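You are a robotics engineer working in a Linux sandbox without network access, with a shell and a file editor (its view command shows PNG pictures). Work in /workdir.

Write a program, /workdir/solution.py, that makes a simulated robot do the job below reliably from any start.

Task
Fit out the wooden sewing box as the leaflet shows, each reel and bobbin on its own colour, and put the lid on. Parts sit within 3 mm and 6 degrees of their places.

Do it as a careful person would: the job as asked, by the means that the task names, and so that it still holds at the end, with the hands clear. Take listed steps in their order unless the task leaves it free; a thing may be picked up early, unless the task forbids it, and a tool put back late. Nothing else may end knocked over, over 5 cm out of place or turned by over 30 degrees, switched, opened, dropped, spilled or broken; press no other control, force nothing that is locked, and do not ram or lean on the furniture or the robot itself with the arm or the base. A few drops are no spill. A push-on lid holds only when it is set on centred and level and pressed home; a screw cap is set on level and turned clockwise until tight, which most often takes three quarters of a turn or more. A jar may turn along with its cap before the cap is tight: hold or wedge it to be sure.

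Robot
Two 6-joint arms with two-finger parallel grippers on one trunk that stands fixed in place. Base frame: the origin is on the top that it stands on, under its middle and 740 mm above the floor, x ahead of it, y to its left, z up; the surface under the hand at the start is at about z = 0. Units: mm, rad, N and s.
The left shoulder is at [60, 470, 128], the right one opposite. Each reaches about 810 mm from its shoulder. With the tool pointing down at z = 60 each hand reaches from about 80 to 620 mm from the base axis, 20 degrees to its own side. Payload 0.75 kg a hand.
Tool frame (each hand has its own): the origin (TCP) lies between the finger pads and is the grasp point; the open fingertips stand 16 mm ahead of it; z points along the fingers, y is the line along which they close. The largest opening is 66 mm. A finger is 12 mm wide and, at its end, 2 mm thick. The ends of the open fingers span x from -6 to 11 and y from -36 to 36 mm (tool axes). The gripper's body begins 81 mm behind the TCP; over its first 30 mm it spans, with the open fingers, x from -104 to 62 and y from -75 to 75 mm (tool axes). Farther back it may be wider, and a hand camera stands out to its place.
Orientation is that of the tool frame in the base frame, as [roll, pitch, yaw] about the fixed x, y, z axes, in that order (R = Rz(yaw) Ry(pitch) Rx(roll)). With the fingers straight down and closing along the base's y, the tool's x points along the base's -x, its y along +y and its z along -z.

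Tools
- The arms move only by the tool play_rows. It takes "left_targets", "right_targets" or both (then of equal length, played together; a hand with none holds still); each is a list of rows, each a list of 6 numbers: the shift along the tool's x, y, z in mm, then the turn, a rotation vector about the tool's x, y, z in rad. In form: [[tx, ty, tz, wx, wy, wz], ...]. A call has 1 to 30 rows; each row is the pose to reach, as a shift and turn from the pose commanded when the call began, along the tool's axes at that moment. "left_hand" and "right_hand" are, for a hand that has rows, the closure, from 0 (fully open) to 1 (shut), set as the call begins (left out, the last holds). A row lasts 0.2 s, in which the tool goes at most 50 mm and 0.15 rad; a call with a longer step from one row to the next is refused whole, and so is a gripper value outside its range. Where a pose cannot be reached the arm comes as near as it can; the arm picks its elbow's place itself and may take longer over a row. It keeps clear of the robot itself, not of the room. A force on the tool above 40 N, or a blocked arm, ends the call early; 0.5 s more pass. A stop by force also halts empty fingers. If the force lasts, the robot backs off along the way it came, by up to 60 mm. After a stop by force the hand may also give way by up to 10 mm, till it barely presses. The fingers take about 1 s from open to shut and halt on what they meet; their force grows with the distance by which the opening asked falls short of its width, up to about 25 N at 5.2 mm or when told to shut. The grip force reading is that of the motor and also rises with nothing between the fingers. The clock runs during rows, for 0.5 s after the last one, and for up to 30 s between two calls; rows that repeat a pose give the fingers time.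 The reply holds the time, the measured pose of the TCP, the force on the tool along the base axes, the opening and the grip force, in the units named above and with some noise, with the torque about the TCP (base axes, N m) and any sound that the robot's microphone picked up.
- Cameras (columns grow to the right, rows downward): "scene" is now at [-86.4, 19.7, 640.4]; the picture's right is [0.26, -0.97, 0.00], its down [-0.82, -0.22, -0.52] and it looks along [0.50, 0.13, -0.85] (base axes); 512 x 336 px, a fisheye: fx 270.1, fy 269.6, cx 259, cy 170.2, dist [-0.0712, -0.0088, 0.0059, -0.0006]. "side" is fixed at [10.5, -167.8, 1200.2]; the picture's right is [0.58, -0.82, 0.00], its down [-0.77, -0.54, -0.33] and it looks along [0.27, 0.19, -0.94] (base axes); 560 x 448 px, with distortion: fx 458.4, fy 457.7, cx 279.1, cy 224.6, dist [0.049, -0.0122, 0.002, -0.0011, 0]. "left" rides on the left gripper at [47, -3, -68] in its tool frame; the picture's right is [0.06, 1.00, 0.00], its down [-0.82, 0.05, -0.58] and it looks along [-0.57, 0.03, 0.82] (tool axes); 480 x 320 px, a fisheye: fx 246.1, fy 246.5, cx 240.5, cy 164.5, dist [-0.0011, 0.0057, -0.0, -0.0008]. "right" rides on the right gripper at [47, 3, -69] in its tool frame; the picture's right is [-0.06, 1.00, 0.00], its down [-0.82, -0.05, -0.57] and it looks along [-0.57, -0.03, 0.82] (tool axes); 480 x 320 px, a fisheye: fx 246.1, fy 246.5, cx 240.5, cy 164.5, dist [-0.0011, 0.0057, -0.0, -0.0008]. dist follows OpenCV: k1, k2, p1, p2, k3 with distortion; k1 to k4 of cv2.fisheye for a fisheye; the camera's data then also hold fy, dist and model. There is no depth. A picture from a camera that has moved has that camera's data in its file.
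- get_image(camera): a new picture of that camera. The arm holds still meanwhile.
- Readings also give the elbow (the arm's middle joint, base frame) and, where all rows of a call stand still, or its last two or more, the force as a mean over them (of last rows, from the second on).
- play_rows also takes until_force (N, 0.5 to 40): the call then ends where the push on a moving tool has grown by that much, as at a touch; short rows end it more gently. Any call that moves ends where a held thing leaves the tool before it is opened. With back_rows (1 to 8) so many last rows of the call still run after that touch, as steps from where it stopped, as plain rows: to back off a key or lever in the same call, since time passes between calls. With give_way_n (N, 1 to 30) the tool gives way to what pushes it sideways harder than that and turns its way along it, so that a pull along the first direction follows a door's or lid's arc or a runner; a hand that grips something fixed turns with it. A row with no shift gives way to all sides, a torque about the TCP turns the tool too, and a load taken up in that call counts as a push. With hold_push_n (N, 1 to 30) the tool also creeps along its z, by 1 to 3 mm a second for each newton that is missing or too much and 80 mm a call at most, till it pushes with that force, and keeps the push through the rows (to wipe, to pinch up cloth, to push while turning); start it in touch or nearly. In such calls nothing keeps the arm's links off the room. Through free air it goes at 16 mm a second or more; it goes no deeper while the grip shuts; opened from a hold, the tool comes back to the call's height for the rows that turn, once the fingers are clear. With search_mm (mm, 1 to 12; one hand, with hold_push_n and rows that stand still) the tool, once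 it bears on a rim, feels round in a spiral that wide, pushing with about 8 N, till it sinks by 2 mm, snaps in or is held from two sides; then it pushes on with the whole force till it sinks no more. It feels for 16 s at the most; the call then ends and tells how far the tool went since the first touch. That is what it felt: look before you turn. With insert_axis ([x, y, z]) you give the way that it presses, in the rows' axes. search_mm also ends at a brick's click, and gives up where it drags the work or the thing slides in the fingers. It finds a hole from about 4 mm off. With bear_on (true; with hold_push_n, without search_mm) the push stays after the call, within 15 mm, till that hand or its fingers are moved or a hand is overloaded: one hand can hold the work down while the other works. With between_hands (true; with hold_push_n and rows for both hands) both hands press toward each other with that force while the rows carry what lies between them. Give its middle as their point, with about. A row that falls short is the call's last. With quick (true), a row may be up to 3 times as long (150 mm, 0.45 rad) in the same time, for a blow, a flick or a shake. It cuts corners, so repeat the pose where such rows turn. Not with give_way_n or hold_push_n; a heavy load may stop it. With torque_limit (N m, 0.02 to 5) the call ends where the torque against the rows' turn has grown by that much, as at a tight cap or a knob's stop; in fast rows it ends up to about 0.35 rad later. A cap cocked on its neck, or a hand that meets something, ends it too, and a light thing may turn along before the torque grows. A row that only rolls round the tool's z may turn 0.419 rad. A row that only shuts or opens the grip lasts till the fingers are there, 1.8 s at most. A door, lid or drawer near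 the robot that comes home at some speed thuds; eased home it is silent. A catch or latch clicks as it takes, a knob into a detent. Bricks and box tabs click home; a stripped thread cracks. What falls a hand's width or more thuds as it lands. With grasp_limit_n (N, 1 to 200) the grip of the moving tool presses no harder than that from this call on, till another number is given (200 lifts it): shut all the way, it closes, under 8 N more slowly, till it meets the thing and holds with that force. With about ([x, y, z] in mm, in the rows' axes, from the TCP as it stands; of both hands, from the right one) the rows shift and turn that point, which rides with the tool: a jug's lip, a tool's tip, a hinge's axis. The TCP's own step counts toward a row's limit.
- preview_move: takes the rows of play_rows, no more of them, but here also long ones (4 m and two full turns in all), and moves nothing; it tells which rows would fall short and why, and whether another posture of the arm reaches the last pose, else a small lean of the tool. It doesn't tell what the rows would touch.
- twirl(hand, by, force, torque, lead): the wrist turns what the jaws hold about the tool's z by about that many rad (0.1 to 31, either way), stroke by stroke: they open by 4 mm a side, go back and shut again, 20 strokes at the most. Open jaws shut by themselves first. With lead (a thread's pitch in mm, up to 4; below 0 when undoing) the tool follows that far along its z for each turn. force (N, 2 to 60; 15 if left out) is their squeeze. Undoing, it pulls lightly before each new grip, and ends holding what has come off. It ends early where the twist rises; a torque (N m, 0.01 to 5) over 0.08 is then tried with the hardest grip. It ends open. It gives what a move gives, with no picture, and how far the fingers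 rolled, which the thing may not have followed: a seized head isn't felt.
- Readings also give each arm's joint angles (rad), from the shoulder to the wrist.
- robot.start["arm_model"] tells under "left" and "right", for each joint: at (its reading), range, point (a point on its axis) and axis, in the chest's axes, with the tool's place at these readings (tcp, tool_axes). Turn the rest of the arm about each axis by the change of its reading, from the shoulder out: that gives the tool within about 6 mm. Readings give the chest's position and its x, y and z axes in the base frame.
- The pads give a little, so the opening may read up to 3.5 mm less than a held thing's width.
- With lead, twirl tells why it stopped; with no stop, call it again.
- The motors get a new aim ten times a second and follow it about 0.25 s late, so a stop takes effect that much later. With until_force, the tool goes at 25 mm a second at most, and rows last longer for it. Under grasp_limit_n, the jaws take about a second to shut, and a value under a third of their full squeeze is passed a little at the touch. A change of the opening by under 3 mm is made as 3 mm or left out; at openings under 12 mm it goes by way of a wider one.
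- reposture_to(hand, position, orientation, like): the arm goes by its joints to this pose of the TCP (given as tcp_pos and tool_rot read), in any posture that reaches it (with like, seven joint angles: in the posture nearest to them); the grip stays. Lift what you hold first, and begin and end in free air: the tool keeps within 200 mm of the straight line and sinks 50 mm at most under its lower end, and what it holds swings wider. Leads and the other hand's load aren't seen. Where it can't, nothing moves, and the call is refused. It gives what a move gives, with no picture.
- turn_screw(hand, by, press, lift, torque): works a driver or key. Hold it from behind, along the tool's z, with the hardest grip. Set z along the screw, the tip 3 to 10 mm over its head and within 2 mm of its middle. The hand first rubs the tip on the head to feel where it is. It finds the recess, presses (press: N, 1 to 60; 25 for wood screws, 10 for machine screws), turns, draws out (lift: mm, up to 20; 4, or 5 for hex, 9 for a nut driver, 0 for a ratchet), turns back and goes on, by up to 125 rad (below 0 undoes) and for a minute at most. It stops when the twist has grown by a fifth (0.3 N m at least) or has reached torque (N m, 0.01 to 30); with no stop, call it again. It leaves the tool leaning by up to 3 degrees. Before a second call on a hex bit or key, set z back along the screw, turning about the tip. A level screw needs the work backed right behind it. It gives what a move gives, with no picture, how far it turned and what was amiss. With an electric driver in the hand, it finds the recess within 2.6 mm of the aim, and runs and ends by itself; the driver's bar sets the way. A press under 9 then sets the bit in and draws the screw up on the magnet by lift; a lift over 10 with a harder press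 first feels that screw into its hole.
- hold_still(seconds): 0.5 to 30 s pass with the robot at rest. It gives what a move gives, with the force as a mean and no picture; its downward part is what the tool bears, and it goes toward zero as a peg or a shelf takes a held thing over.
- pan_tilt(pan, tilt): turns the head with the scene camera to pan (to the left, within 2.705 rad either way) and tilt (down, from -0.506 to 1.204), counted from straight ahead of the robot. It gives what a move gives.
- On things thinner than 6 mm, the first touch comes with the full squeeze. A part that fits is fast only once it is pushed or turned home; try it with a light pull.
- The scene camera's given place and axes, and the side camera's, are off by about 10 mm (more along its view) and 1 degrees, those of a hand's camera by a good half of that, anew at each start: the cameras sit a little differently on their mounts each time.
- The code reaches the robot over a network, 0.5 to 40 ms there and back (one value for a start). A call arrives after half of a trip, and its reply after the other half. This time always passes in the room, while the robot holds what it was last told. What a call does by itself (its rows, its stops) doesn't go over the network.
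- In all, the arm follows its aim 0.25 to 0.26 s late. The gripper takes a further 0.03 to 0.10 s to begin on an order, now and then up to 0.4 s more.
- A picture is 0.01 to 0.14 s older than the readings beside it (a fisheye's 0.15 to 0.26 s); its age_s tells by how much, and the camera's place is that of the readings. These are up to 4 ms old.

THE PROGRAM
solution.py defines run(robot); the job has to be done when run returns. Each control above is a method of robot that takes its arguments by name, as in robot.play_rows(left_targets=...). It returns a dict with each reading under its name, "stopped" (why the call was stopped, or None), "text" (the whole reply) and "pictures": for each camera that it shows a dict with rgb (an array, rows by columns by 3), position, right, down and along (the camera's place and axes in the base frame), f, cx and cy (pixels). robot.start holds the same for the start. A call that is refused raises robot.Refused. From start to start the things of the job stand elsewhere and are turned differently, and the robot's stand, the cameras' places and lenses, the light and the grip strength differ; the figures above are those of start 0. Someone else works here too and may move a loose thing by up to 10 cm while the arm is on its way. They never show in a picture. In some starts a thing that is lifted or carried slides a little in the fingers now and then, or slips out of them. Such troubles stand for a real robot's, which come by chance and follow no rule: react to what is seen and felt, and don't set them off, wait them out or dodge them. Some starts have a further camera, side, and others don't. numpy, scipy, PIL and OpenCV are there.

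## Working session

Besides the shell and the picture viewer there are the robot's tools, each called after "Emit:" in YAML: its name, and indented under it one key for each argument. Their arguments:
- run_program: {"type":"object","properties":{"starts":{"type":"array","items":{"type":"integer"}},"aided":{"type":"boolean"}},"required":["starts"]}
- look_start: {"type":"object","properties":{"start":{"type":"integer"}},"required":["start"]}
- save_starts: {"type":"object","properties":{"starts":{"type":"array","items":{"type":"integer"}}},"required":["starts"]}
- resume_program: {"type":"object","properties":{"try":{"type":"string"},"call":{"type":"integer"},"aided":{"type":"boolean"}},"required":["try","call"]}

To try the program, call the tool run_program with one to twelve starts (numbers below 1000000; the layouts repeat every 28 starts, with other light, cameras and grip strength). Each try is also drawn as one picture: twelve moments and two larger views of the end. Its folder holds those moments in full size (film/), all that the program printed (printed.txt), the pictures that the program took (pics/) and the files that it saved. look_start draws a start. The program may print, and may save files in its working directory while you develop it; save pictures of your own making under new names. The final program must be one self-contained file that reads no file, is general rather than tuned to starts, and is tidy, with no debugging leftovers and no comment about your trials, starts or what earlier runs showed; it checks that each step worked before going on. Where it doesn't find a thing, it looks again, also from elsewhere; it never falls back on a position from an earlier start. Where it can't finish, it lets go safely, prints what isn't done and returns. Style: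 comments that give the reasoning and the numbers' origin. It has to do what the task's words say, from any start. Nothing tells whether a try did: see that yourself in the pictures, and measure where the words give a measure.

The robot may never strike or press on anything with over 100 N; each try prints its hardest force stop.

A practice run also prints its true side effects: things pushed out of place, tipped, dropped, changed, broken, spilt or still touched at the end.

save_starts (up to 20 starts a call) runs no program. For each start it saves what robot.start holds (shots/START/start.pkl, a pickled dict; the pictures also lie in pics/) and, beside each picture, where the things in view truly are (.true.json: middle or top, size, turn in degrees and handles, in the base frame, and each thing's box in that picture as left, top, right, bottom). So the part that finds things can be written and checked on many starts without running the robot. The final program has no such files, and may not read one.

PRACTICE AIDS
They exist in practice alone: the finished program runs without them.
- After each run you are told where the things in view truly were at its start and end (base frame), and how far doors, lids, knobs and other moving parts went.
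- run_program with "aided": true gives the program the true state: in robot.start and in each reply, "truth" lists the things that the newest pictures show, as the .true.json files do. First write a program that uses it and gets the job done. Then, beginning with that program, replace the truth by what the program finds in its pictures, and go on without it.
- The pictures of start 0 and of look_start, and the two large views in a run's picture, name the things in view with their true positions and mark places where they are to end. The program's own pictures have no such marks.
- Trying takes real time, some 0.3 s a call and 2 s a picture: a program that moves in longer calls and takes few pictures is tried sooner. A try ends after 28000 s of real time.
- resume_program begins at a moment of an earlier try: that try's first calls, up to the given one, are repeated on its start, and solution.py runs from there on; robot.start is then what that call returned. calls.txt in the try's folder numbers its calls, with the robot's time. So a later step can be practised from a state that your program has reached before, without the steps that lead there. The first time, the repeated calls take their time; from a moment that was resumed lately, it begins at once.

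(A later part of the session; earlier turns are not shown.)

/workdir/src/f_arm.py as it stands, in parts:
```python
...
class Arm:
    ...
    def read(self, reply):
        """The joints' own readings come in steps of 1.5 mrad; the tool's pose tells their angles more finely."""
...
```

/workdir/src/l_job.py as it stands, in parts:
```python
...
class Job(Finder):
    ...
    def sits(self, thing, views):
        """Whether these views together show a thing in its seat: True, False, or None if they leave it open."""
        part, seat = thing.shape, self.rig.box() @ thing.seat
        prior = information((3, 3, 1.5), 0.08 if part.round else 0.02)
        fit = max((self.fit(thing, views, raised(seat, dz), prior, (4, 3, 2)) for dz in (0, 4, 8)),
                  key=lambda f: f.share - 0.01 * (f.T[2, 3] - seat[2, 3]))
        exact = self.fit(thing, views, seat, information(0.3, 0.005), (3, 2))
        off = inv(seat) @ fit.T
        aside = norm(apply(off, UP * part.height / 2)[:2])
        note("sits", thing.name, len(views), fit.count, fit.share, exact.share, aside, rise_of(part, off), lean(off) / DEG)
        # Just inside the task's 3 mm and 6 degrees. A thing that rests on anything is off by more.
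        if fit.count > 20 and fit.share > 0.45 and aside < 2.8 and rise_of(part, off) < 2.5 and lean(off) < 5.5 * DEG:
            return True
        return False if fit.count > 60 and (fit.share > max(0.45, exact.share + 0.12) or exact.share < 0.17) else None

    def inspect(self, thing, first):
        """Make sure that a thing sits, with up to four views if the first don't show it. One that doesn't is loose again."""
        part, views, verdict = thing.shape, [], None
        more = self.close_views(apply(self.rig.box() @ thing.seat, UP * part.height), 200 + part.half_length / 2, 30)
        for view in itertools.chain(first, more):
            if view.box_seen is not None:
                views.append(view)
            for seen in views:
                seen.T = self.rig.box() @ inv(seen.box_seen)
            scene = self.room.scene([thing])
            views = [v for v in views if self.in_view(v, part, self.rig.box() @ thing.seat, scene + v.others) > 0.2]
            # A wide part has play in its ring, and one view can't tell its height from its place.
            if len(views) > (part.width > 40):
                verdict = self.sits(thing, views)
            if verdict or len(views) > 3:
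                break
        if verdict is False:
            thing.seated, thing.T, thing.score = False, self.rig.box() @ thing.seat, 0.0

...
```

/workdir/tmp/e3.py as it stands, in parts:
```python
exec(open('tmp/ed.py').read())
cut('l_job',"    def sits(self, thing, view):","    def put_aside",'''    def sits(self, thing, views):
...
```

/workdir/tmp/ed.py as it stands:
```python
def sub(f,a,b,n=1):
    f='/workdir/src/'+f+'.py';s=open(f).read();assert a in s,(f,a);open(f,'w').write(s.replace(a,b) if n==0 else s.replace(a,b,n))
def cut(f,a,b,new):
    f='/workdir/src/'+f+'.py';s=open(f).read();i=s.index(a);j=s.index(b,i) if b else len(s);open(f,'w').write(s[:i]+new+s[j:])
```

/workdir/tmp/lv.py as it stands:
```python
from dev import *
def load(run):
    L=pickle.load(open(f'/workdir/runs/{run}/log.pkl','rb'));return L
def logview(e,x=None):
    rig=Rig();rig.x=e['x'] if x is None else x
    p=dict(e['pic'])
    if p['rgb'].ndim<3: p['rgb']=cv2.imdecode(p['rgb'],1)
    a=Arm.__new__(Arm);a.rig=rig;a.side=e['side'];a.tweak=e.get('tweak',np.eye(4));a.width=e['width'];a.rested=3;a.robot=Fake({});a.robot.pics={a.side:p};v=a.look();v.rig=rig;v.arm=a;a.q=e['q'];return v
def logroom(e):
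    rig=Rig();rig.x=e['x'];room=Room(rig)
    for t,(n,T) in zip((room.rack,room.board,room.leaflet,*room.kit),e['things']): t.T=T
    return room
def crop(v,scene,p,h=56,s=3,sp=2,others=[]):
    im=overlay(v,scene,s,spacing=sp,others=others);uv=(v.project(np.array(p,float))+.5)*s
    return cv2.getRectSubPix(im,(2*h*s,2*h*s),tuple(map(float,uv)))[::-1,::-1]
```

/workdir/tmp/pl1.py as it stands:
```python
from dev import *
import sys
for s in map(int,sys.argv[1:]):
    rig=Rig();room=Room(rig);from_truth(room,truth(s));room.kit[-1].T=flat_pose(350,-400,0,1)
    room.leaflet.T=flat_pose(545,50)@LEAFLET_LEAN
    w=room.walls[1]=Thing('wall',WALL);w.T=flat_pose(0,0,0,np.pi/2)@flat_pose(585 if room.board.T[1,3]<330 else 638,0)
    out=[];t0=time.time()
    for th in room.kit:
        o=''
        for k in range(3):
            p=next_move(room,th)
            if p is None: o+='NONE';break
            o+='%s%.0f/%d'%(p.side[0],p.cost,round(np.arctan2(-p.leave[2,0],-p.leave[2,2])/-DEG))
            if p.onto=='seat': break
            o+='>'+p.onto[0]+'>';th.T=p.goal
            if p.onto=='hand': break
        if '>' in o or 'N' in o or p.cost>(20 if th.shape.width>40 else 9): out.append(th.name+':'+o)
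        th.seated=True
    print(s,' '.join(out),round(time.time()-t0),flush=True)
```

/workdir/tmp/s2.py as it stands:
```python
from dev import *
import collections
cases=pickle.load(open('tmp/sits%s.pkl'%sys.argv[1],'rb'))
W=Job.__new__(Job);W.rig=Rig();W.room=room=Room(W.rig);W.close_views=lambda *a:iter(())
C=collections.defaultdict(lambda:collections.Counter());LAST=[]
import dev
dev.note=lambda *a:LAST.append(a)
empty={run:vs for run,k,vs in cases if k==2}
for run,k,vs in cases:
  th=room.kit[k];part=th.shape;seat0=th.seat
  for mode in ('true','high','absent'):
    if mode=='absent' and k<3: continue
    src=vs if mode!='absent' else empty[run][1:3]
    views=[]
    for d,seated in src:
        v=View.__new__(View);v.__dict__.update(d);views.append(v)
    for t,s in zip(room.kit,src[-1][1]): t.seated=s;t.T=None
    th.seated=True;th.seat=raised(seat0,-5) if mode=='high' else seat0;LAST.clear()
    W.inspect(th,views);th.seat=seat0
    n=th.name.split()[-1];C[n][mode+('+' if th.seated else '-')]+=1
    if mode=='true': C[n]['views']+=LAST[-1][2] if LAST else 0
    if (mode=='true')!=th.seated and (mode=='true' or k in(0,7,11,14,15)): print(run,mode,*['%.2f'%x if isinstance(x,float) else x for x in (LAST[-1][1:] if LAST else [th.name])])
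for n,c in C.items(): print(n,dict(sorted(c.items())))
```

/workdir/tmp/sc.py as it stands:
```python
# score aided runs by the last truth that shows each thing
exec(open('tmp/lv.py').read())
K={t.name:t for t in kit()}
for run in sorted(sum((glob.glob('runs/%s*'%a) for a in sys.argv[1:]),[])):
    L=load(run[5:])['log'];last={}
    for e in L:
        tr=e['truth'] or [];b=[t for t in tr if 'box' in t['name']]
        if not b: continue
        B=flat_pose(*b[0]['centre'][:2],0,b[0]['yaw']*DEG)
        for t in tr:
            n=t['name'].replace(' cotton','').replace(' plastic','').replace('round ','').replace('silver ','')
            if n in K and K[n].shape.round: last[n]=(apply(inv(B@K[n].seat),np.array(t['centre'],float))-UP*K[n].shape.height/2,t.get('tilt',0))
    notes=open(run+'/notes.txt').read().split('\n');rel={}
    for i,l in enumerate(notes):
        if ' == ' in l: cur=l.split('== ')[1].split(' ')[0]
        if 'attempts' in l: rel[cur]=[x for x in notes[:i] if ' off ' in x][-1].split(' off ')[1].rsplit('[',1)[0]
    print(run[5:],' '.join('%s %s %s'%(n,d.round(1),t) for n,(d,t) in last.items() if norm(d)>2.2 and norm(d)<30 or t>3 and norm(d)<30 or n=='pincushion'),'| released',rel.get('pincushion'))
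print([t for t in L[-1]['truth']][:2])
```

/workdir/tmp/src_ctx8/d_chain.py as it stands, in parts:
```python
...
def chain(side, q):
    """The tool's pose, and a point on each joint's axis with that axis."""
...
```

```bash
cd /workdir; cat > tmp/e4.py <<'EOF'
exec(open('tmp/ed.py').read())
sub('l_job',"""        for view in itertools.chain(first, more):
            if view""","""        for count, view in enumerate(itertools.chain(first, more), 1):
            if view""")
sub('l_job',"if len(views) > (part.width > 40):","if count >= len(first) and len(views) > (part.width > 40):")
sub('l_job',"exact.share < 0.17","exact.share < 0.2")
EOF
python tmp/e4.py; ./build; ./py tmp/s2.py 1 | grep "true"; rm tmp/sits*.pkl; ./py tmp/pl1.py 0 15
```

```text
71 true pincushion 4 806 0.64 0.39 3.88 0.11 4.00
divider {'high+': 8, 'high-': 10, 'true+': 18, 'views': 72}
reel {'absent+': 3, 'absent-': 21, 'high-': 24, 'true+': 24, 'views': 85}
bobbin {'absent+': 11, 'absent-': 13, 'high+': 5, 'high-': 19, 'true+': 24, 'views': 96}
measure {'absent-': 6, 'high-': 6, 'true+': 6, 'views': 23}
case {'absent+': 6, 'high+': 3, 'high-': 3, 'true+': 6, 'views': 24}
thimble {'absent+': 5, 'absent-': 1, 'high+': 1, 'high-': 5, 'true+': 6, 'views': 24}
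pincushion {'absent-': 6, 'high-': 6, 'true+': 5, 'true-': 1, 'views': 24}
lid {'absent-': 6, 'high-': 6, 'true+': 6, 'views': 16}
0 long divider:r8/-32>h> short divider:r9/-24 tape measure:l20/-24 7
15 short divider:r5/-40>h> blue reel:l17/46>t>l3/-24 red reel:l15/-52>t>l1/-16 11
```

Emit:
run_program:
  starts: [5,33,61,81,82,83,85,86,91,92,93,95]
  aided: true

```text
start 5: the program ran to its end; ended at 1218 s after 1198 calls; force stops 0; side effects: none; picture: runs/030_start5/film.png
truly, at the start (base frame, mm): wooden sewing box middle [272.0, 1.0, 34.0], turned -92.0 degrees; long divider middle [358.0, -277.0, 30.0], turned -4.0 degrees; short divider middle [360.0, -245.0, 30.0], turned -4.0 degrees; short divider middle [362.0, -213.0, 30.0], turned -4.0 degrees; red cotton reel middle [257.0, 378.0, 30.0], turned 80.0 degrees; red plastic bobbin middle [304.0, 215.0, 21.0], turned -90.0 degrees; blue cotton reel middle [166.0, 380.0, 14.0], turned -85.0 degrees; blue plastic bobbin middle [304.0, 395.0, 21.0], turned -90.0 degrees; green cotton reel middle [68.0, 127.0, 22.0], turned -22.0 degrees; green plastic bobbin middle [304.0, 335.0, 21.0], turned -90.0 degrees; yellow cotton reel middle [420.0, 100.0, 22.0], turned -133.0 degrees; yellow plastic bobbin middle [304.0, 275.0, 21.0], turned -90.0 degrees; pincushion middle [524.0, 360.0, 18.0], turned 108.0 degrees; round tape measure middle [357.0, 462.0, 11.0], turned 52.0 degrees; silver thimble middle [448.0, 294.0, 11.0], turned -7.0 degrees; needle case middle [216.0, 330.0, 33.0], turned -32.0 degrees
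truly, at the end (base frame, mm): wooden sewing box middle [276.0, 5.0, 34.0], turned -92.0 degrees; long divider middle [276.0, 5.0, 32.0], turned 88.0 degrees; short divider middle [274.0, -39.0, 32.0], turned 178.0 degrees; short divider middle [277.0, 49.0, 32.0], turned -2.0 degrees; red cotton reel middle [323.0, 112.0, 32.0], turned -31.0 degrees; red plastic bobbin middle [340.0, 21.0, 44.0], turned -34.0 degrees; blue cotton reel middle [317.0, -104.0, 32.0], turned -179.0 degrees; blue plastic bobbin middle [301.0, -15.0, 44.0], turned 172.0 degrees; green cotton reel middle [318.0, -65.0, 32.0], turned 35.0 degrees; green plastic bobbin middle [301.0, 23.0, 44.0], turned -168.0 degrees; yellow cotton reel middle [323.0, 71.0, 32.0], turned 136.0 degrees; yellow plastic bobbin middle [338.0, -16.0, 44.0], turned 146.0 degrees; pincushion middle [235.0, 92.0, 28.0], turned 81.0 degrees; round tape measure middle [229.0, -83.0, 21.0], turned -24.0 degrees; silver thimble middle [233.0, 24.0, 41.0], turned -102.0 degrees; needle case middle [232.0, -15.0, 35.0], turned 9.0 degrees
The box is fitted out and its lid is on.
cpu 74 pictures 223

start 33: the program ran to its end; ended at 1557 s after 1325 calls; force stops 0; side effects: none; picture: runs/030_start33/film.png
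truly, at the start (base frame, mm): wooden sewing box middle [272.0, 1.0, 34.0], turned -92.0 degrees; long divider middle [358.0, -277.0, 30.0], turned -4.0 degrees; short divider middle [360.0, -245.0, 30.0], turned -4.0 degrees; short divider middle [362.0, -213.0, 30.0], turned -4.0 degrees; red cotton reel middle [257.0, 378.0, 30.0], turned 80.0 degrees; red plastic bobbin middle [304.0, 215.0, 21.0], turned -90.0 degrees; blue cotton reel middle [166.0, 380.0, 14.0], turned -85.0 degrees; blue plastic bobbin middle [304.0, 395.0, 21.0], turned -90.0 degrees; green cotton reel middle [68.0, 127.0, 22.0], turned -22.0 degrees; green plastic bobbin middle [304.0, 335.0, 21.0], turned -90.0 degrees; yellow cotton reel middle [420.0, 100.0, 22.0], turned -133.0 degrees; yellow plastic bobbin middle [304.0, 275.0, 21.0], turned -90.0 degrees; pincushion middle [524.0, 360.0, 18.0], turned 108.0 degrees; round tape measure middle [357.0, 462.0, 11.0], turned 52.0 degrees; silver thimble middle [448.0, 294.0, 11.0], turned -7.0 degrees; needle case middle [216.0, 330.0, 33.0], turned -32.0 degrees
truly, at the end (base frame, mm): wooden sewing box middle [271.0, 3.0, 34.0], turned -91.0 degrees; long divider middle [271.0, 3.0, 32.0], turned 89.0 degrees; short divider middle [270.0, -42.0, 32.0], turned 179.0 degrees; short divider middle [272.0, 47.0, 32.0], turned 179.0 degrees; red cotton reel middle [318.0, 110.0, 32.0], turned -4.0 degrees; red plastic bobbin middle [334.0, 20.0, 44.0], turned -12.0 degrees; blue cotton reel middle [314.0, -107.0, 32.0], turned -46.0 degrees; blue plastic bobbin middle [296.0, -17.0, 44.0], turned 101.0 degrees; green cotton reel middle [314.0, -67.0, 32.0], turned 36.0 degrees; green plastic bobbin middle [297.0, 21.0, 44.0],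 turned 43.0 degrees; yellow cotton reel middle [317.0, 70.0, 32.0], turned 150.0 degrees; yellow plastic bobbin middle [334.0, -18.0, 44.0], turned -59.0 degrees; pincushion middle [230.0, 90.0, 28.0], turned 78.0 degrees; round tape measure middle [226.0, -85.0, 21.0], turned -11.0 degrees; silver thimble middle [228.0, 24.0, 41.0], turned -38.0 degrees; needle case middle [227.0, -17.0, 35.0], turned -20.0 degrees
no hand can get at the blue reel
The box is fitted out and its lid is on.
cpu 151 pictures 253

start 61: the program ran to its end; ended at 1328 s after 1390 calls; force stops 0; side effects: none; picture: runs/030_start61/film.png
truly, at the start (base frame, mm): wooden sewing box middle [272.0, 1.0, 34.0], turned -92.0 degrees; long divider middle [358.0, -277.0, 30.0], turned -4.0 degrees; short divider middle [360.0, -245.0, 30.0], turned -4.0 degrees; short divider middle [362.0, -213.0, 30.0], turned -4.0 degrees; red cotton reel middle [257.0, 378.0, 30.0], turned 80.0 degrees; red plastic bobbin middle [304.0, 215.0, 21.0], turned -90.0 degrees; blue cotton reel middle [166.0, 380.0, 14.0], turned -85.0 degrees; blue plastic bobbin middle [304.0, 395.0, 21.0], turned -90.0 degrees; green cotton reel middle [68.0, 127.0, 22.0], turned -22.0 degrees; green plastic bobbin middle [304.0, 335.0, 21.0], turned -90.0 degrees; yellow cotton reel middle [420.0, 100.0, 22.0], turned -133.0 degrees; yellow plastic bobbin middle [304.0, 275.0, 21.0], turned -90.0 degrees; pincushion middle [524.0, 360.0, 18.0], turned 108.0 degrees; round tape measure middle [357.0, 462.0, 11.0], turned 52.0 degrees; silver thimble middle [448.0, 294.0, 11.0], turned -7.0 degrees; needle case middle [216.0, 330.0, 33.0], turned -32.0 degrees
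truly, at the end (base frame, mm): wooden sewing box middle [277.0, 0.0, 34.0], turned -91.0 degrees; long divider middle [277.0, 0.0, 32.0], turned 89.0 degrees; short divider middle [276.0, -44.0, 32.0], turned 180.0 degrees; short divider middle [278.0, 44.0, 32.0], turned 179.0 degrees; red cotton reel middle [322.0, 108.0, 32.0], turned 4.0 degrees; red plastic bobbin middle [340.0, 18.0, 44.0], turned 132.0 degrees; blue cotton reel middle [320.0, -109.0, 32.0], turned -154.0 degrees; blue plastic bobbin middle [302.0, -19.0, 44.0], turned 91.0 degrees; green cotton reel middle [320.0, -69.0, 32.0], turned 38.0 degrees; green plastic bobbin middle [302.0, 19.0, 44.0], turned -167.0 degrees; yellow cotton reel middle [321.0, 68.0, 32.0], turned 148.0 degrees; yellow plastic bobbin middle [340.0, -19.0, 44.0], turned 104.0 degrees; pincushion middle [234.0, 89.0, 28.0], turned 71.0 degrees; round tape measure middle [232.0, -88.0, 21.0], turned -22.0 degrees; silver thimble middle [234.0, 20.0, 41.0], turned -82.0 degrees; needle case middle [232.0, -20.0, 35.0], turned 12.0 degrees
The box is fitted out and its lid is on.
cpu 91 pictures 242

start 81: the program ran to its end; ended at 1056 s after 1082 calls; force stops 0; side effects: none; picture: runs/030_start81/film.png
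truly, at the start (base frame, mm): wooden sewing box middle [269.0, 24.0, 34.0], turned 172.0 degrees; long divider middle [300.0, -200.0, 30.0], turned -8.0 degrees; short divider middle [304.0, -168.0, 30.0], turned -8.0 degrees; short divider middle [309.0, -136.0, 30.0], turned -8.0 degrees; red cotton reel middle [199.0, 214.0, 22.0], turned 0.0 degrees; red plastic bobbin middle [354.0, 265.0, 21.0], turned -90.0 degrees; blue cotton reel middle [90.0, 257.0, 22.0], turned -27.0 degrees; blue plastic bobbin middle [354.0, 445.0, 21.0], turned -90.0 degrees; green cotton reel middle [603.0, 388.0, 22.0], turned 155.0 degrees; green plastic bobbin middle [354.0, 385.0, 21.0], turned -90.0 degrees; yellow cotton reel middle [457.0, 6.0, 22.0], turned -89.0 degrees; yellow plastic bobbin middle [354.0, 325.0, 21.0], turned -90.0 degrees; pincushion middle [364.0, 192.0, 18.0], turned -121.0 degrees; round tape measure middle [400.0, 541.0, 11.0], turned 40.0 degrees; silver thimble middle [214.0, 536.0, 11.0], turned -114.0 degrees; needle case middle [271.0, 174.0, 25.0], turned 120.0 degrees
truly, at the end (base frame, mm): wooden sewing box middle [269.0, 24.0, 34.0], turned 172.0 degrees; long divider middle [269.0, 24.0, 32.0], turned 172.0 degrees; short divider middle [225.0, 30.0, 32.0], turned 82.0 degrees; short divider middle [312.0, 18.0, 32.0], turned 82.0 degrees; red cotton reel middle [369.0, -35.0, 32.0], turned 33.0 degrees; red plastic bobbin middle [279.0, -41.0, 44.0], turned 58.0 degrees; blue cotton reel middle [155.0, -4.0, 32.0], turned -51.0 degrees; blue plastic bobbin middle [247.0, 2.0, 44.0], turned -140.0 degrees; green cotton reel middle [195.0, -10.0, 32.0], turned -19.0 degrees; green plastic bobbin middle [284.0, -3.0, 44.0], turned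 -98.0 degrees; yellow cotton reel middle [330.0, -29.0, 32.0], turned -66.0 degrees; yellow plastic bobbin middle [241.0, -36.0, 44.0], turned 37.0 degrees; pincushion middle [363.0, 57.0, 28.0], turned 158.0 degrees; round tape measure middle [187.0, 80.0, 21.0], turned 137.0 degrees; silver thimble middle [294.0, 66.0, 41.0], turned -136.0 degrees; needle case middle [255.0, 70.0, 35.0], turned -176.0 degrees
the tape measure has been moved
The box is fitted out and its lid is on.
cpu 65 pictures 198

start 82: the program ran to its end; ended at 1751 s after 1454 calls; force stops 0; side effects: none; picture: runs/030_start82/film.png
truly, at the start (base frame, mm): wooden sewing box middle [314.0, 13.0, 34.0], turned -95.0 degrees; long divider middle [337.0, -269.0, 30.0], turned 4.0 degrees; short divider middle [335.0, -237.0, 30.0], turned 4.0 degrees; short divider middle [333.0, -205.0, 30.0], turned 4.0 degrees; red cotton reel middle [392.0, 374.0, 30.0], turned -42.0 degrees; red plastic bobbin middle [304.0, 215.0, 21.0], turned -90.0 degrees; blue cotton reel middle [187.0, 470.0, 14.0], turned -173.0 degrees; blue plastic bobbin middle [304.0, 395.0, 21.0], turned -90.0 degrees; green cotton reel middle [441.0, 199.0, 14.0], turned -84.0 degrees; green plastic bobbin middle [304.0, 335.0, 21.0], turned -90.0 degrees; yellow cotton reel middle [488.0, 237.0, 22.0], turned -4.0 degrees; yellow plastic bobbin middle [304.0, 275.0, 21.0], turned -90.0 degrees; pincushion middle [11.0, 280.0, 18.0], turned 155.0 degrees; round tape measure middle [567.0, 249.0, 11.0], turned 19.0 degrees; silver thimble middle [390.0, 464.0, 11.0], turned 16.0 degrees; needle case middle [270.0, 259.0, 33.0], turned 174.0 degrees
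truly, at the end (base frame, mm): wooden sewing box middle [314.0, 12.0, 34.0], turned -95.0 degrees; long divider middle [314.0, 12.0, 32.0], turned 85.0 degrees; short divider middle [310.0, -32.0, 32.0], turned -5.0 degrees; short divider middle [318.0, 56.0, 32.0], turned 175.0 degrees; red cotton reel middle [368.0, 115.0, 32.0], turned -119.0 degrees; red plastic bobbin middle [378.0, 25.0, 44.0], turned 137.0 degrees; blue cotton reel middle [187.0, 470.0, 14.0], turned -173.0 degrees; blue plastic bobbin middle [338.0, -9.0, 44.0], turned 51.0 degrees; green cotton reel middle [352.0, -59.0, 32.0], turned 177.0 degrees; green plastic bobbin middle [341.0, 29.0, 44.0], turned -173.0 degrees; yellow cotton reel middle [364.0, 76.0, 32.0], turned 6.0 degrees; yellow plastic bobbin middle [375.0, -12.0, 44.0], turned -138.0 degrees; pincushion middle [279.0, 104.0, 28.0], turned -91.0 degrees; round tape measure middle [262.0, -71.0, 21.0], turned 5.0 degrees; silver thimble middle [273.0, 35.0, 41.0], turned -79.0 degrees; needle case middle [269.0, -4.0, 35.0], turned 111.0 degrees
no hand can get at the blue reel
no hand can get at the blue reel
no hand can get at the blue reel
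no hand can get at the blue reel
no hand can get at the blue reel
no hand can get at the blue reel
no hand can get at the blue reel
no hand can get at the blue reel
no hand can get at the blue reel
no hand can get at the blue reel
Not done: blue reel, lid
cpu 472 pictures 240

start 83: the program ran to its end; ended at 1098 s after 1099 calls; force stops 0; side effects: none; picture: runs/030_start83/film.png
truly, at the start (base frame, mm): wooden sewing box middle [282.0, 6.0, 34.0], turned 87.0 degrees; long divider middle [357.0, -254.0, 30.0], turned 5.0 degrees; short divider middle [355.0, -222.0, 30.0], turned 5.0 degrees; short divider middle [352.0, -190.0, 30.0], turned 5.0 degrees; red cotton reel middle [469.0, 224.0, 22.0], turned -34.0 degrees; red plastic bobbin middle [354.0, 215.0, 21.0], turned -90.0 degrees; blue cotton reel middle [179.0, 187.0, 22.0], turned 171.0 degrees; blue plastic bobbin middle [354.0, 395.0, 21.0], turned -90.0 degrees; green cotton reel middle [437.0, 98.0, 22.0], turned -78.0 degrees; green plastic bobbin middle [354.0, 335.0, 21.0], turned -90.0 degrees; yellow cotton reel middle [493.0, 386.0, 22.0], turned -130.0 degrees; yellow plastic bobbin middle [354.0, 275.0, 21.0], turned -90.0 degrees; pincushion middle [169.0, 358.0, 18.0], turned -85.0 degrees; round tape measure middle [307.0, 499.0, 11.0], turned -31.0 degrees; silver thimble middle [401.0, 506.0, 11.0], turned -90.0 degrees; needle case middle [123.0, 294.0, 25.0], turned 2.0 degrees
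truly, at the end (base frame, mm): wooden sewing box middle [282.0, 6.0, 34.0], turned 87.0 degrees; long divider middle [282.0, 6.0, 32.0], turned 87.0 degrees; short divider middle [284.0, 50.0, 32.0], turned -3.0 degrees; short divider middle [280.0, -38.0, 32.0], turned -3.0 degrees; red cotton reel middle [233.0, -100.0, 32.0], turned -112.0 degrees; red plastic bobbin middle [219.0, -10.0, 44.0], turned -51.0 degrees; blue cotton reel middle [243.0, 116.0, 32.0], turned 138.0 degrees; blue plastic bobbin middle [258.0, 26.0, 44.0], turned -105.0 degrees; green cotton reel middle [241.0, 76.0, 32.0], turned -141.0 degrees; green plastic bobbin middle [257.0, -12.0, 44.0], turned -166.0 degrees; yellow cotton reel middle [235.0, -60.0, 32.0], turned 140.0 degrees; yellow plastic bobbin middle [220.0, 27.0, 44.0], turned 6.0 degrees; pincushion middle [322.0, -83.0, 28.0], turned -100.0 degrees; round tape measure middle [329.0, 93.0, 21.0], turned -15.0 degrees; silver thimble middle [325.0, -18.0, 41.0], turned 147.0 degrees; needle case middle [326.0, 24.0, 35.0], turned 101.0 degrees
The box is fitted out and its lid is on.
cpu 85 pictures 197

start 85: the program ran to its end; ended at 1094 s after 1096 calls; force stops 0; side effects: none; picture: runs/030_start85/film.png
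truly, at the start (base frame, mm): wooden sewing box middle [326.0, 56.0, 34.0], turned -92.0 degrees; long divider middle [348.0, -200.0, 30.0], turned -16.0 degrees; short divider middle [357.0, -169.0, 30.0], turned -16.0 degrees; short divider middle [365.0, -139.0, 30.0], turned -16.0 degrees; red cotton reel middle [514.0, 368.0, 22.0], turned 116.0 degrees; red plastic bobbin middle [354.0, 265.0, 21.0], turned -90.0 degrees; blue cotton reel middle [476.0, 44.0, 22.0], turned -44.0 degrees; blue plastic bobbin middle [354.0, 445.0, 21.0], turned -90.0 degrees; green cotton reel middle [218.0, 501.0, 22.0], turned -79.0 degrees; green plastic bobbin middle [354.0, 385.0, 21.0], turned -90.0 degrees; yellow cotton reel middle [555.0, 301.0, 22.0], turned 9.0 degrees; yellow plastic bobbin middle [354.0, 325.0, 21.0], turned -90.0 degrees; pincushion middle [222.0, 400.0, 22.0], turned 59.0 degrees; round tape measure middle [108.0, 178.0, 11.0], turned 139.0 degrees; silver thimble middle [392.0, 332.0, 19.0], turned 41.0 degrees; needle case middle [192.0, 212.0, 25.0], turned -151.0 degrees
truly, at the end (base frame, mm): wooden sewing box middle [326.0, 56.0, 34.0], turned -92.0 degrees; long divider middle [326.0, 56.0, 32.0], turned 88.0 degrees; short divider middle [325.0, 12.0, 32.0], turned -2.0 degrees; short divider middle [328.0, 99.0, 32.0], turned -2.0 degrees; red cotton reel middle [373.0, 162.0, 32.0], turned 38.0 degrees; red plastic bobbin middle [389.0, 72.0, 44.0], turned -47.0 degrees; blue cotton reel middle [367.0, -54.0, 32.0], turned -16.0 degrees; blue plastic bobbin middle [350.0, 36.0, 44.0], turned -165.0 degrees; green cotton reel middle [368.0, -14.0, 32.0], turned -83.0 degrees; green plastic bobbin middle [352.0, 74.0, 44.0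], turned -173.0 degrees; yellow cotton reel middle [372.0, 122.0, 32.0], turned 11.0 degrees; yellow plastic bobbin middle [388.0, 35.0, 44.0], turned 101.0 degrees; pincushion middle [286.0, 144.0, 28.0], turned 40.0 degrees; round tape measure middle [278.0, -31.0, 21.0], turned 155.0 degrees; silver thimble middle [282.0, 77.0, 41.0], turned -86.0 degrees; needle case middle [282.0, 37.0, 35.0], turned 164.0 degrees
the other hand can't take the short divider
the other hand can't take the short divider
The box is fitted out and its lid is on.
cpu 90 pictures 214

start 86: the program ran to its end; ended at 1059 s after 1100 calls; force stops 0; side effects: none; picture: runs/030_start86/film.png
truly, at the start (base frame, mm): wooden sewing box middle [269.0, 54.0, 34.0], turned -147.0 degrees; long divider middle [395.0, -231.0, 30.0], turned -4.0 degrees; short divider middle [397.0, -199.0, 30.0], turned -4.0 degrees; short divider middle [399.0, -167.0, 30.0], turned -4.0 degrees; red cotton reel middle [465.0, 266.0, 22.0], turned 176.0 degrees; red plastic bobbin middle [354.0, 265.0, 21.0], turned -90.0 degrees; blue cotton reel middle [145.0, 268.0, 22.0], turned 52.0 degrees; blue plastic bobbin middle [354.0, 445.0, 21.0], turned -90.0 degrees; green cotton reel middle [219.0, 284.0, 22.0], turned 38.0 degrees; green plastic bobbin middle [354.0, 385.0, 21.0], turned -90.0 degrees; yellow cotton reel middle [508.0, 371.0, 22.0], turned 18.0 degrees; yellow plastic bobbin middle [354.0, 325.0, 21.0], turned -90.0 degrees; pincushion middle [251.0, 488.0, 23.0], turned 34.0 degrees; round tape measure middle [401.0, 568.0, 11.0], turned -125.0 degrees; silver thimble middle [293.0, 573.0, 11.0], turned -83.0 degrees; needle case middle [515.0, 422.0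, 25.0], turned 73.0 degrees
truly, at the end (base frame, mm): wooden sewing box middle [269.0, 54.0, 34.0], turned -147.0 degrees; long divider middle [269.0, 54.0, 32.0], turned 33.0 degrees; short divider middle [232.0, 30.0, 32.0], turned 123.0 degrees; short divider middle [306.0, 78.0, 32.0], turned 123.0 degrees; red cotton reel middle [384.0, 76.0, 32.0], turned 60.0 degrees; red plastic bobbin middle [319.0, 12.0, 44.0], turned -69.0 degrees; blue cotton reel middle [203.0, -42.0, 32.0], turned 42.0 degrees; blue plastic bobbin middle [267.0, 23.0, 44.0], turned -139.0 degrees; green cotton reel middle [236.0, -20.0, 32.0], turned -34.0 degrees; green plastic bobbin middle [298.0, 43.0, 44.0], turned -120.0 degrees; yellow cotton reel middle [349.0, 54.0, 32.0], turned 134.0 degrees; yellow plastic bobbin middle [288.0, -9.0, 44.0], turned -135.0 degrees; pincushion middle [320.0, 140.0, 28.0], turned -144.0 degrees; round tape measure middle [170.0, 43.0, 21.0], turned -110.0 degrees; silver thimble middle [262.0, 102.0, 41.0], turned 11.0 degrees; needle case middle [228.0, 79.0, 35.0], turned -70.0 degrees
The box is fitted out and its lid is on.
cpu 79 pictures 202

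start 91: the program ran to its end; ended at 1376 s after 1244 calls; force stops 0; side effects: none; picture: runs/030_start91/film.png
truly, at the start (base frame, mm): wooden sewing box middle [192.0, -8.0, 34.0], turned -84.0 degrees; long divider middle [416.0, -251.0, 30.0], turned -4.0 degrees; short divider middle [419.0, -219.0, 30.0], turned -4.0 degrees; short divider middle [421.0, -187.0, 30.0], turned -4.0 degrees; red cotton reel middle [145.0, 175.0, 22.0], turned -58.0 degrees; red plastic bobbin middle [359.0, 208.0, 21.0], turned -90.0 degrees; blue cotton reel middle [329.0, 441.0, 22.0], turned -29.0 degrees; blue plastic bobbin middle [357.0, 388.0, 21.0], turned -90.0 degrees; green cotton reel middle [144.0, 327.0, 22.0], turned -166.0 degrees; green plastic bobbin middle [358.0, 328.0, 21.0], turned -90.0 degrees; yellow cotton reel middle [436.0, 14.0, 22.0], turned 79.0 degrees; yellow plastic bobbin middle [358.0, 268.0, 21.0], turned -90.0 degrees; pincushion middle [527.0, 354.0, 18.0], turned -169.0 degrees; round tape measure middle [286.0, 212.0, 19.0], turned -90.0 degrees; silver thimble middle [456.0, 62.0, 11.0], turned -109.0 degrees; needle case middle [212.0, 299.0, 9.0], turned -84.0 degrees
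truly, at the end (base frame, mm): wooden sewing box middle [192.0, -8.0, 34.0], turned -84.0 degrees; long divider middle [191.0, -8.0, 32.0], turned 96.0 degrees; short divider middle [196.0, -52.0, 32.0], turned -174.0 degrees; short divider middle [187.0, 35.0, 32.0], turned -174.0 degrees; red cotton reel middle [225.0, 103.0, 32.0], turned 9.0 degrees; red plastic bobbin middle [252.0, 17.0, 44.0], turned -26.0 degrees; blue cotton reel middle [246.0, -111.0, 32.0], turned -130.0 degrees; blue plastic bobbin middle [218.0, -25.0, 44.0], turned -32.0 degrees; green cotton reel middle [243.0, -71.0, 32.0], turned -54.0 degrees; green plastic bobbin middle [214.0, 13.0, 44.0], turned -62.0 degrees; yellow cotton reel middle [228.0, 64.0, 32.0], turned 56.0 degrees; yellow plastic bobbin middle [256.0, -21.0, 44.0], turned -25.0 degrees; pincushion middle [138.0, 76.0, 28.0], turned -22.0 degrees; round tape measure middle [157.0, -101.0, 21.0], turned -173.0 degrees; silver thimble middle [145.0, 6.0, 41.0], turned -28.0 degrees; needle case middle [149.0, -33.0, 35.0], turned -59.0 degrees
the thimble has been moved
The box is fitted out and its lid is on.
cpu 141 pictures 259

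start 92: the program ran to its end; ended at 1270 s after 1370 calls; force stops 0; side effects: none; picture: runs/030_start92/film.png
truly, at the start (base frame, mm): wooden sewing box middle [229.0, 61.0, 34.0], turned 170.0 degrees; long divider middle [330.0, -205.0, 30.0], turned -12.0 degrees; short divider middle [336.0, -173.0, 30.0], turned -12.0 degrees; short divider middle [343.0, -142.0, 30.0], turned -12.0 degrees; red cotton reel middle [429.0, -24.0, 22.0], turned -79.0 degrees; red plastic bobbin middle [354.0, 265.0, 21.0], turned -90.0 degrees; blue cotton reel middle [577.0, 361.0, 22.0], turned -70.0 degrees; blue plastic bobbin middle [354.0, 445.0, 21.0], turned -90.0 degrees; green cotton reel middle [518.0, 453.0, 22.0], turned -104.0 degrees; green plastic bobbin middle [354.0, 385.0, 21.0], turned -90.0 degrees; yellow cotton reel middle [445.0, 446.0, 30.0], turned -56.0 degrees; yellow plastic bobbin middle [354.0, 325.0, 21.0], turned -90.0 degrees; pincushion middle [273.0, 479.0, 26.0], turned 14.0 degrees; round tape measure middle [258.0, 255.0, 19.0], turned 41.0 degrees; silver thimble middle [167.0, 274.0, 11.0], turned 107.0 degrees; needle case middle [453.0, 106.0, 25.0], turned 26.0 degrees
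truly, at the end (base frame, mm): wooden sewing box middle [229.0, 61.0, 34.0], turned 170.0 degrees; long divider middle [229.0, 61.0, 32.0], turned -10.0 degrees; short divider middle [186.0, 68.0, 32.0], turned -100.0 degrees; short divider middle [272.0, 53.0, 32.0], turned 80.0 degrees; red cotton reel middle [327.0, -1.0, 32.0], turned -152.0 degrees; red plastic bobbin middle [237.0, -5.0, 44.0], turned -156.0 degrees; blue cotton reel middle [115.0, 37.0, 32.0], turned 130.0 degrees; blue plastic bobbin middle [206.0, 40.0, 44.0], turned 166.0 degrees; green cotton reel middle [155.0, 29.0, 32.0], turned 67.0 degrees; green plastic bobbin middle [243.0, 33.0, 44.0], turned -18.0 degrees; yellow cotton reel middle [288.0, 6.0, 32.0], turned -66.0 degrees; yellow plastic bobbin middle [199.0, 3.0, 44.0], turned -104.0 degrees; pincushion middle [323.0, 88.0, 28.0], turned -126.0 degrees; round tape measure middle [150.0, 120.0, 21.0], turned -59.0 degrees; silver thimble middle [257.0, 102.0, 41.0], turned 126.0 degrees; needle case middle [217.0, 107.0, 35.0], turned -87.0 degrees
the yellow bobbin would not go in
the yellow bobbin would not go in
The box is fitted out and its lid is on.
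cpu 78 pictures 214

start 93: the program ran to its end; ended at 1025 s after 1042 calls; force stops 0; side effects: none; picture: runs/030_start93/film.png
truly, at the start (base frame, mm): wooden sewing box middle [241.0, 6.0, 34.0], turned 32.0 degrees; long divider middle [230.0, -263.0, 30.0], turned -12.0 degrees; short divider middle [237.0, -231.0, 30.0], turned -12.0 degrees; short divider middle [243.0, -200.0, 30.0], turned -12.0 degrees; red cotton reel middle [444.0, 360.0, 22.0], turned -31.0 degrees; red plastic bobbin middle [304.0, 215.0, 21.0], turned -90.0 degrees; blue cotton reel middle [128.0, 265.0, 22.0], turned 119.0 degrees; blue plastic bobbin middle [304.0, 395.0, 21.0], turned -90.0 degrees; green cotton reel middle [289.0, 544.0, 22.0], turned -10.0 degrees; green plastic bobbin middle [304.0, 335.0, 21.0], turned -90.0 degrees; yellow cotton reel middle [478.0, 260.0, 22.0], turned -167.0 degrees; yellow plastic bobbin middle [304.0, 275.0, 21.0], turned -90.0 degrees; pincushion middle [224.0, 408.0, 26.0], turned -147.0 degrees; round tape measure middle [198.0, 219.0, 19.0], turned -113.0 degrees; silver thimble middle [390.0, 319.0, 19.0], turned -170.0 degrees; needle case middle [339.0, 525.0, 25.0], turned -2.0 degrees
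truly, at the end (base frame, mm): wooden sewing box middle [241.0, 5.0, 34.0], turned 32.0 degrees; long divider middle [242.0, 5.0, 32.0], turned 32.0 degrees; short divider middle [279.0, 29.0, 32.0], turned 122.0 degrees; short divider middle [204.0, -18.0, 32.0], turned 122.0 degrees; red cotton reel middle [127.0, -15.0, 32.0], turned -177.0 degrees; red plastic bobbin middle [192.0, 49.0, 44.0], turned -89.0 degrees; blue cotton reel middle [310.0, 100.0, 32.0], turned 11.0 degrees; blue plastic bobbin middle [244.0, 37.0, 44.0], turned -134.0 degrees; green cotton reel middle [276.0, 79.0, 32.0], turned 116.0 degrees; green plastic bobbin middle [212.0, 16.0, 44.0], turned -14.0 degrees; yellow cotton reel middle [161.0, 6.0, 32.0], turned 72.0 degrees; yellow plastic bobbin middle [224.0, 69.0, 44.0], turned -104.0 degrees; pincushion middle [192.0, -79.0, 28.0], turned -151.0 degrees; round tape measure middle [340.0, 15.0, 21.0], turned 8.0 degrees; silver thimble middle [248.0, -43.0, 41.0], turned 85.0 degrees; needle case middle [282.0, -22.0, 35.0], turned 105.0 degrees
The box is fitted out and its lid is on.
cpu 64 pictures 188

start 95: the program ran to its end; ended at 1592 s after 1728 calls; force stops 0; side effects: none; picture: runs/030_start95/film.png
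truly, at the start (base frame, mm): wooden sewing box middle [206.0, 35.0, 34.0], turned 93.0 degrees; long divider middle [364.0, -207.0, 30.0], turned 0.0 degrees; short divider middle [364.0, -175.0, 30.0], turned 0.0 degrees; short divider middle [364.0, -143.0, 30.0], turned 0.0 degrees; red cotton reel middle [433.0, 276.0, 30.0], turned 174.0 degrees; red plastic bobbin middle [354.0, 265.0, 21.0], turned -90.0 degrees; blue cotton reel middle [230.0, 550.0, 22.0], turned -35.0 degrees; blue plastic bobbin middle [354.0, 445.0, 21.0], turned -90.0 degrees; green cotton reel middle [387.0, 113.0, 22.0], turned 150.0 degrees; green plastic bobbin middle [354.0, 385.0, 21.0], turned -90.0 degrees; yellow cotton reel middle [414.0, 521.0, 14.0], turned 176.0 degrees; yellow plastic bobbin middle [354.0, 325.0, 21.0], turned -90.0 degrees; pincushion middle [571.0, 372.0, 18.0], turned -89.0 degrees; round tape measure middle [430.0, -30.0, 11.0], turned -165.0 degrees; silver thimble middle [486.0, 208.0, 11.0], turned 167.0 degrees; needle case middle [144.0, 319.0, 25.0], turned 125.0 degrees
truly, at the end (base frame, mm): wooden sewing box middle [206.0, 35.0, 34.0], turned 93.0 degrees; long divider middle [206.0, 35.0, 32.0], turned 93.0 degrees; short divider middle [204.0, 79.0, 32.0], turned 3.0 degrees; short divider middle [209.0, -9.0, 32.0], turned -177.0 degrees; red cotton reel middle [168.0, -75.0, 32.0], turned 48.0 degrees; red plastic bobbin middle [144.0, 13.0, 44.0], turned 176.0 degrees; blue cotton reel middle [156.0, 141.0, 32.0], turned 149.0 degrees; blue plastic bobbin middle [180.0, 52.0, 44.0], turned 84.0 degrees; green cotton reel middle [158.0, 101.0, 32.0], turned 84.0 degrees; green plastic bobbin middle [181.0, 15.0, 44.0], turned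 119.0 degrees; yellow cotton reel middle [166.0, -36.0, 32.0], turned 45.0 degrees; yellow plastic bobbin middle [142.0, 50.0, 44.0], turned -157.0 degrees; pincushion middle [253.0, -50.0, 28.0], turned -130.0 degrees; round tape measure middle [245.0, 126.0, 21.0], turned -58.0 degrees; silver thimble middle [251.0, 17.0, 41.0], turned 111.0 degrees; needle case middle [248.0, 58.0, 35.0], turned -109.0 degrees
the red bobbin would not go in
the red bobbin would not go in
the red bobbin would not go in
the red bobbin would not go in
The box is fitted out and its lid is on.
cpu 167 pictures 231
```

```bash
cd /workdir; ./py tmp/sc.py 030 | cut -c1-150 | head -12; grep "wall" runs/030_start82/notes.txt; sed -n '/== green reel.*seat/,/== red reel/p' runs/030_start82/notes.txt | grep -v "large\|check" | cut -c1-130 | awk '{k=$2 $3; if (k==p) n++; else {if(n) print "   x" n; n=0; print}; p=k}' | sed -n 12,50p; grep -n "preview" runs/030_start82/calls.txt | head -3;  grep -c "preview" runs/030_start82/calls.txt
```

```text
030_start33 blue reel [ 1.2  0.9 -0.3] 180 pincushion [1.7 1.5 0.4] 0 | released [0.8 0.4 6.1] [-0.  -0.2 -0.1] 
030_start5 blue reel [-0.5  0.8 -0.3] 180 pincushion [ 2.5 -0.   0.4] 0 thimble [2.5 0.4 0.3] 0 | released [0.3 0.6 4.6] [ 0.1 -0.   0. ] 
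030_start61 blue reel [ 0.2  0.9 -0.3] 180 pincushion [-0.2 -0.5  0.4] 0 | released [-0.3 -0.6  6. ] [ 0.1 -0.3 -0.1] 
030_start81 pincushion [-0.5 -1.8  0.4] 0 | released [-0.2  0.2  6.5] [ 0.2  0.4 -0. ] 
030_start82 green reel [-0.6  0.  -0.3] 180 pincushion [-0.6  1.1  0.4] 0 | released [1.1 0.6 4.8] [-0.  -0.   0.1] 
030_start83 pincushion [ 1.2 -0.6  0.4] 0 | released [ 0.2 -0.3  4.5] [-0.  -0.2 -0. ] 
030_start85 pincushion [1.4 1.  0.4] 0 | released [0.2 0.3 4.1] [-0.   0.2 -0.3] 
030_start86 pincushion [-1.6 -0.3  0.4] 0 | released [-0.4 -0.2  4.7] [0.1 0.3 0.3] 
030_start91 pincushion [-1.2 -0.9  0.4] 0 | released [-1.1  0.2  4.5] [-0.2  0.4 -0.1] 
030_start92 pincushion [0.1 1.1 0.4] 0 | released [ 1.5 -1.3  3.3] [-0.5 -0.3 -0.1] 
030_start93 pincushion [ 1.9 -1.3  0.4] 0 | released [-0.8 -2.4 13.9] [-0.8  0.2  0.3] 
030_start95 yellow reel [-0.8 -0.3 -0.3] 180 pincushion [0.7 1.5 0.4] 0 | released [ 0.4 -0.1  5.3] [-0.  -0.2 -0.1] 
  2 wall 0 711.00
  2 wall 1 591.00
 13 wall 0 702.00
 13 wall 1 600.00
 14 wall 0 693.00
 14 wall 1 603.00
130 attempts 1
131 sits green reel 1 204 0.89 0.89 0.81 0.45 0.09
134 study blue reel [0.8 0.8 0.8] 1.63 [185.5 450.7  13.9]
134 preview refused 23.92
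   x10
134 TROUBLE no hand can get at the blue reel
137 study blue reel [0.8 0.8 0.8] 1.61 [185.7 450.   14. ]
137 preview refused 23.71
   x10
137 TROUBLE no hand can get at the blue reel
140 study blue reel [0.8 0.8 0.8] 1.50 [185.3 450.8  13.5]
140 preview refused 16.11
   x13
140 TROUBLE no hand can get at the blue reel
143 study blue reel [0.8 0.8 0.8] 1.64 [185.4 450.6  14.1]
143 preview refused 23.20
   x11
143 TROUBLE no hand can get at the blue reel
146 study blue reel [0.8 0.8 0.8] 1.61 [185.6 450.7  14. ]
146 preview refused 18.23
   x13
146 TROUBLE no hand can get at the blue reel
146 == red reel left seat 0.40 [389.  378.2   8.2] 0.03
58:58 123.2 s preview_move
59:59 123.2 s preview_move
63:63 130.7 s preview_move
317
```

```bash
cd /workdir; cat src/d_chain.py; grep -n "short by\|no clear" -r runs/0[0-2]*/printed.txt | cut -c1-420 | head -8
```

```text
# ----------------------------------------------------------------------------------------------
# The arms' geometry (from robot.start["arm_model"] and the task's figures)
# ----------------------------------------------------------------------------------------------
SHOULDER = {"left": np.array([60.0, 470.0, 128.0]), "right": np.array([60.0, -470.0, 128.0])}
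ELBOW_OUT, UPPER_ARM, FOREARM, HAND = 59.5, 300.0, 300.0, 199.8
# Of the seven readings the third is idle, and the left arm counts its turns about z the other way.
JOINTS = [0, 1, 3, 4, 5, 6]
SENSE = {"left": np.array([-1, 1, 1, -1, 1, -1]), "right": np.ones(6)}
# The joints' ranges, less a margin for the lead that the aim needs. Past 1.34 rad toward the
# middle the robot holds its waist back for its own safety; the elbow and the wrist stay bent.
RANGE = {"left": np.array([[-1.32, -1.73, 0.36, -2.97, 0.2, -2.97], [1.2, 1.14, 3.0, 2.97, 2.14, 2.97]]),
         "right": np.array([[-1.2, -1.73, 0.36, -2.97, 0.2, -2.97], [1.32, 1.14, 3.0, 2.97, 2.14, 2.97]])}
CAMERA = {"left": pose((47, -3, -68.85), rot((-0.4903, -0.4616, 1.4586))),
          "right": pose((47, 2.9, -68.5), rot((-0.4689, -0.4979, 1.5734)))}


def chain(side, q):
    """The tool's pose, and a point on each joint's axis with that axis."""
    R, p, points, axes = np.eye(3), SHOULDER[side], [], []
    links = ((0, 0, 0), (ELBOW_OUT, 0, UPPER_ARM), (0, 0, FOREARM), (0, 0, 0), (0, 0, 0), (0, 0, HAND))
    for angle, k, link in zip(q, (2, 1, 1, 2, 1, 2), links):
        points.append(p)
        axes.append(R[:, k])
        R = R @ rot(np.eye(3)[k] * angle)
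        p = p + R @ link
    return pose(p, R), np.array(points), np.array(axes)


def jacobian(side, q, point):
    """How a point that rides with the tool shifts, and the tool turns, with each joint."""
    _, points, axes = chain(side, q)
    return np.c_[np.cross(axes, point - points), axes].T


def joints_for(side, T):
    """The elbow-up joint angles for one or many tool poses; NaN where the wrist is out of reach."""
    wrist = T[..., :3, 3] - HAND * T[..., :3, 2] - SHOULDER[side]
    out, high, upper = np.hypot(wrist[..., 0], wrist[..., 1]), wrist[..., 2], np.hypot(ELBOW_OUT, UPPER_ARM)
    cos = (out ** 2 + high ** 2 - upper ** 2 - FOREARM ** 2) / (2 * upper * FOREARM)
    bend, crook = np.arccos(np.where(np.abs(cos) < 1, cos, np.nan)), np.arctan2(ELBOW_OUT, UPPER_ARM)
    waist = np.arctan2(wrist[..., 1], wrist[..., 0])
    shoulder = np.arctan2(out, high) - np.arctan2(FOREARM * np.sin(bend), upper + FOREARM * np.cos(bend)) - crook
    c, s = np.cos(waist)[..., None], np.sin(waist)[..., None]
    x, y, z = c * T[..., 0, :3] + s * T[..., 1, :3], c * T[..., 1, :3] - s * T[..., 0, :3], T[..., 2, :3]
    c, s = np.cos(shoulder + bend + crook)[..., None], np.sin(shoulder + bend + crook)[..., None]
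    x, z = c * x - s * z, s * x + c * z
    return np.stack([waist, shoulder, bend + crook, np.arctan2(y[..., 2], x[..., 2]),
                     np.arccos(np.clip(z[..., 2], -1, 1)), np.arctan2(z[..., 1], -z[..., 0])], -1)


def slack(side, q):
    """How far the joints are from the nearest end of a range; below zero where they are past it."""
    return np.nan_to_num(np.minimum(q - RANGE[side][0], RANGE[side][1] - q).min(-1), nan=-1.0)


def pointing(yaw=0.0, tilt=0.0):
    """The tool's axes: the hand camera looks toward yaw, and the fingers swing that way by tilt."""
    return rot((0, 0, yaw)) @ rot((0, np.pi - tilt, 0))


runs/006_start0/printed.txt:41:{'stopped': None, 'text': 'left hand would fall short: row 2 (row 2: the arm is stretched; short by 378.0 mm and 0.0 rad; no clear posture reaches the last pose from here)', 'left hand would fall short': 'row 2 (row 2: the arm is stretched; short by 378.0 mm and 0.0 rad; no clear posture reaches the last pose from here)', 'pictures': {}}
runs/006_start13/printed.txt:41:{'stopped': None, 'text': 'left hand would fall short: row 2 (row 2: the arm is stretched; short by 378.0 mm and 0.0 rad; no clear posture reaches the last pose from here)', 'left hand would fall short': 'row 2 (row 2: the arm is stretched; short by 378.0 mm and 0.0 rad; no clear posture reaches the last pose from here)', 'pictures': {}}
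runs/008_start0/printed.txt:495:left hand out of reach, approached as far as the arm can: row 3 (row 3: the arm would meet the robot's body; short by 9.0 mm and 0.07 rad)
runs/008_start0/printed.txt:517:left hand out of reach, approached as far as the arm can: row 1 (row 1: the arm would meet the robot's body; short by 18.0 mm and 0.0 rad)
runs/010_start22/printed.txt:1:130 -1.57 fromleft left hand would fall short: row 1, 2, 3, 4, 5, 6, 7, 8, 9, 10, 11, 12, 13, 14, 15, 16, 17, 18, 19, 20, 21, 22, 23, 24, 25, 26, 27, 28, 29, 30 (row 1: the arm would meet the robot's body; short by 114.0 mm and 0.244 rad; no clear posture reaches the last pose from here)
runs/010_start22/printed.txt:2:130 -1.57 front left hand would fall short: row 15, 16, 17, 18, 19, 20, 21, 22, 23, 24, 25, 26, 27, 28, 29, 30 (row 15: the arm would meet the robot's body; short by 6.0 mm and 0.0 rad; no clear posture reaches the last pose from here)
runs/010_start22/printed.txt:3:130 -2.5 fromleft left hand would fall short: row 1, 2, 3, 4, 5, 6, 7, 8, 9, 10, 11, 12, 13, 14, 15, 16, 17, 18, 19, 20, 21, 22, 23, 24, 25, 26, 27, 28, 29, 30 (row 1: the arm would meet the robot's body; short by 113.0 mm and 0.611 rad; no clear posture reaches the last pose from here)
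runs/010_start22/printed.txt:4:130 -2.5 front left hand would fall short: row 15, 16, 17, 18, 19, 20, 21, 22, 23, 24, 25, 26, 27, 28, 29, 30 (row 15: the arm would meet the robot's body; short by 6.0 mm and 0.0 rad; no clear posture reaches the last pose from here)
```

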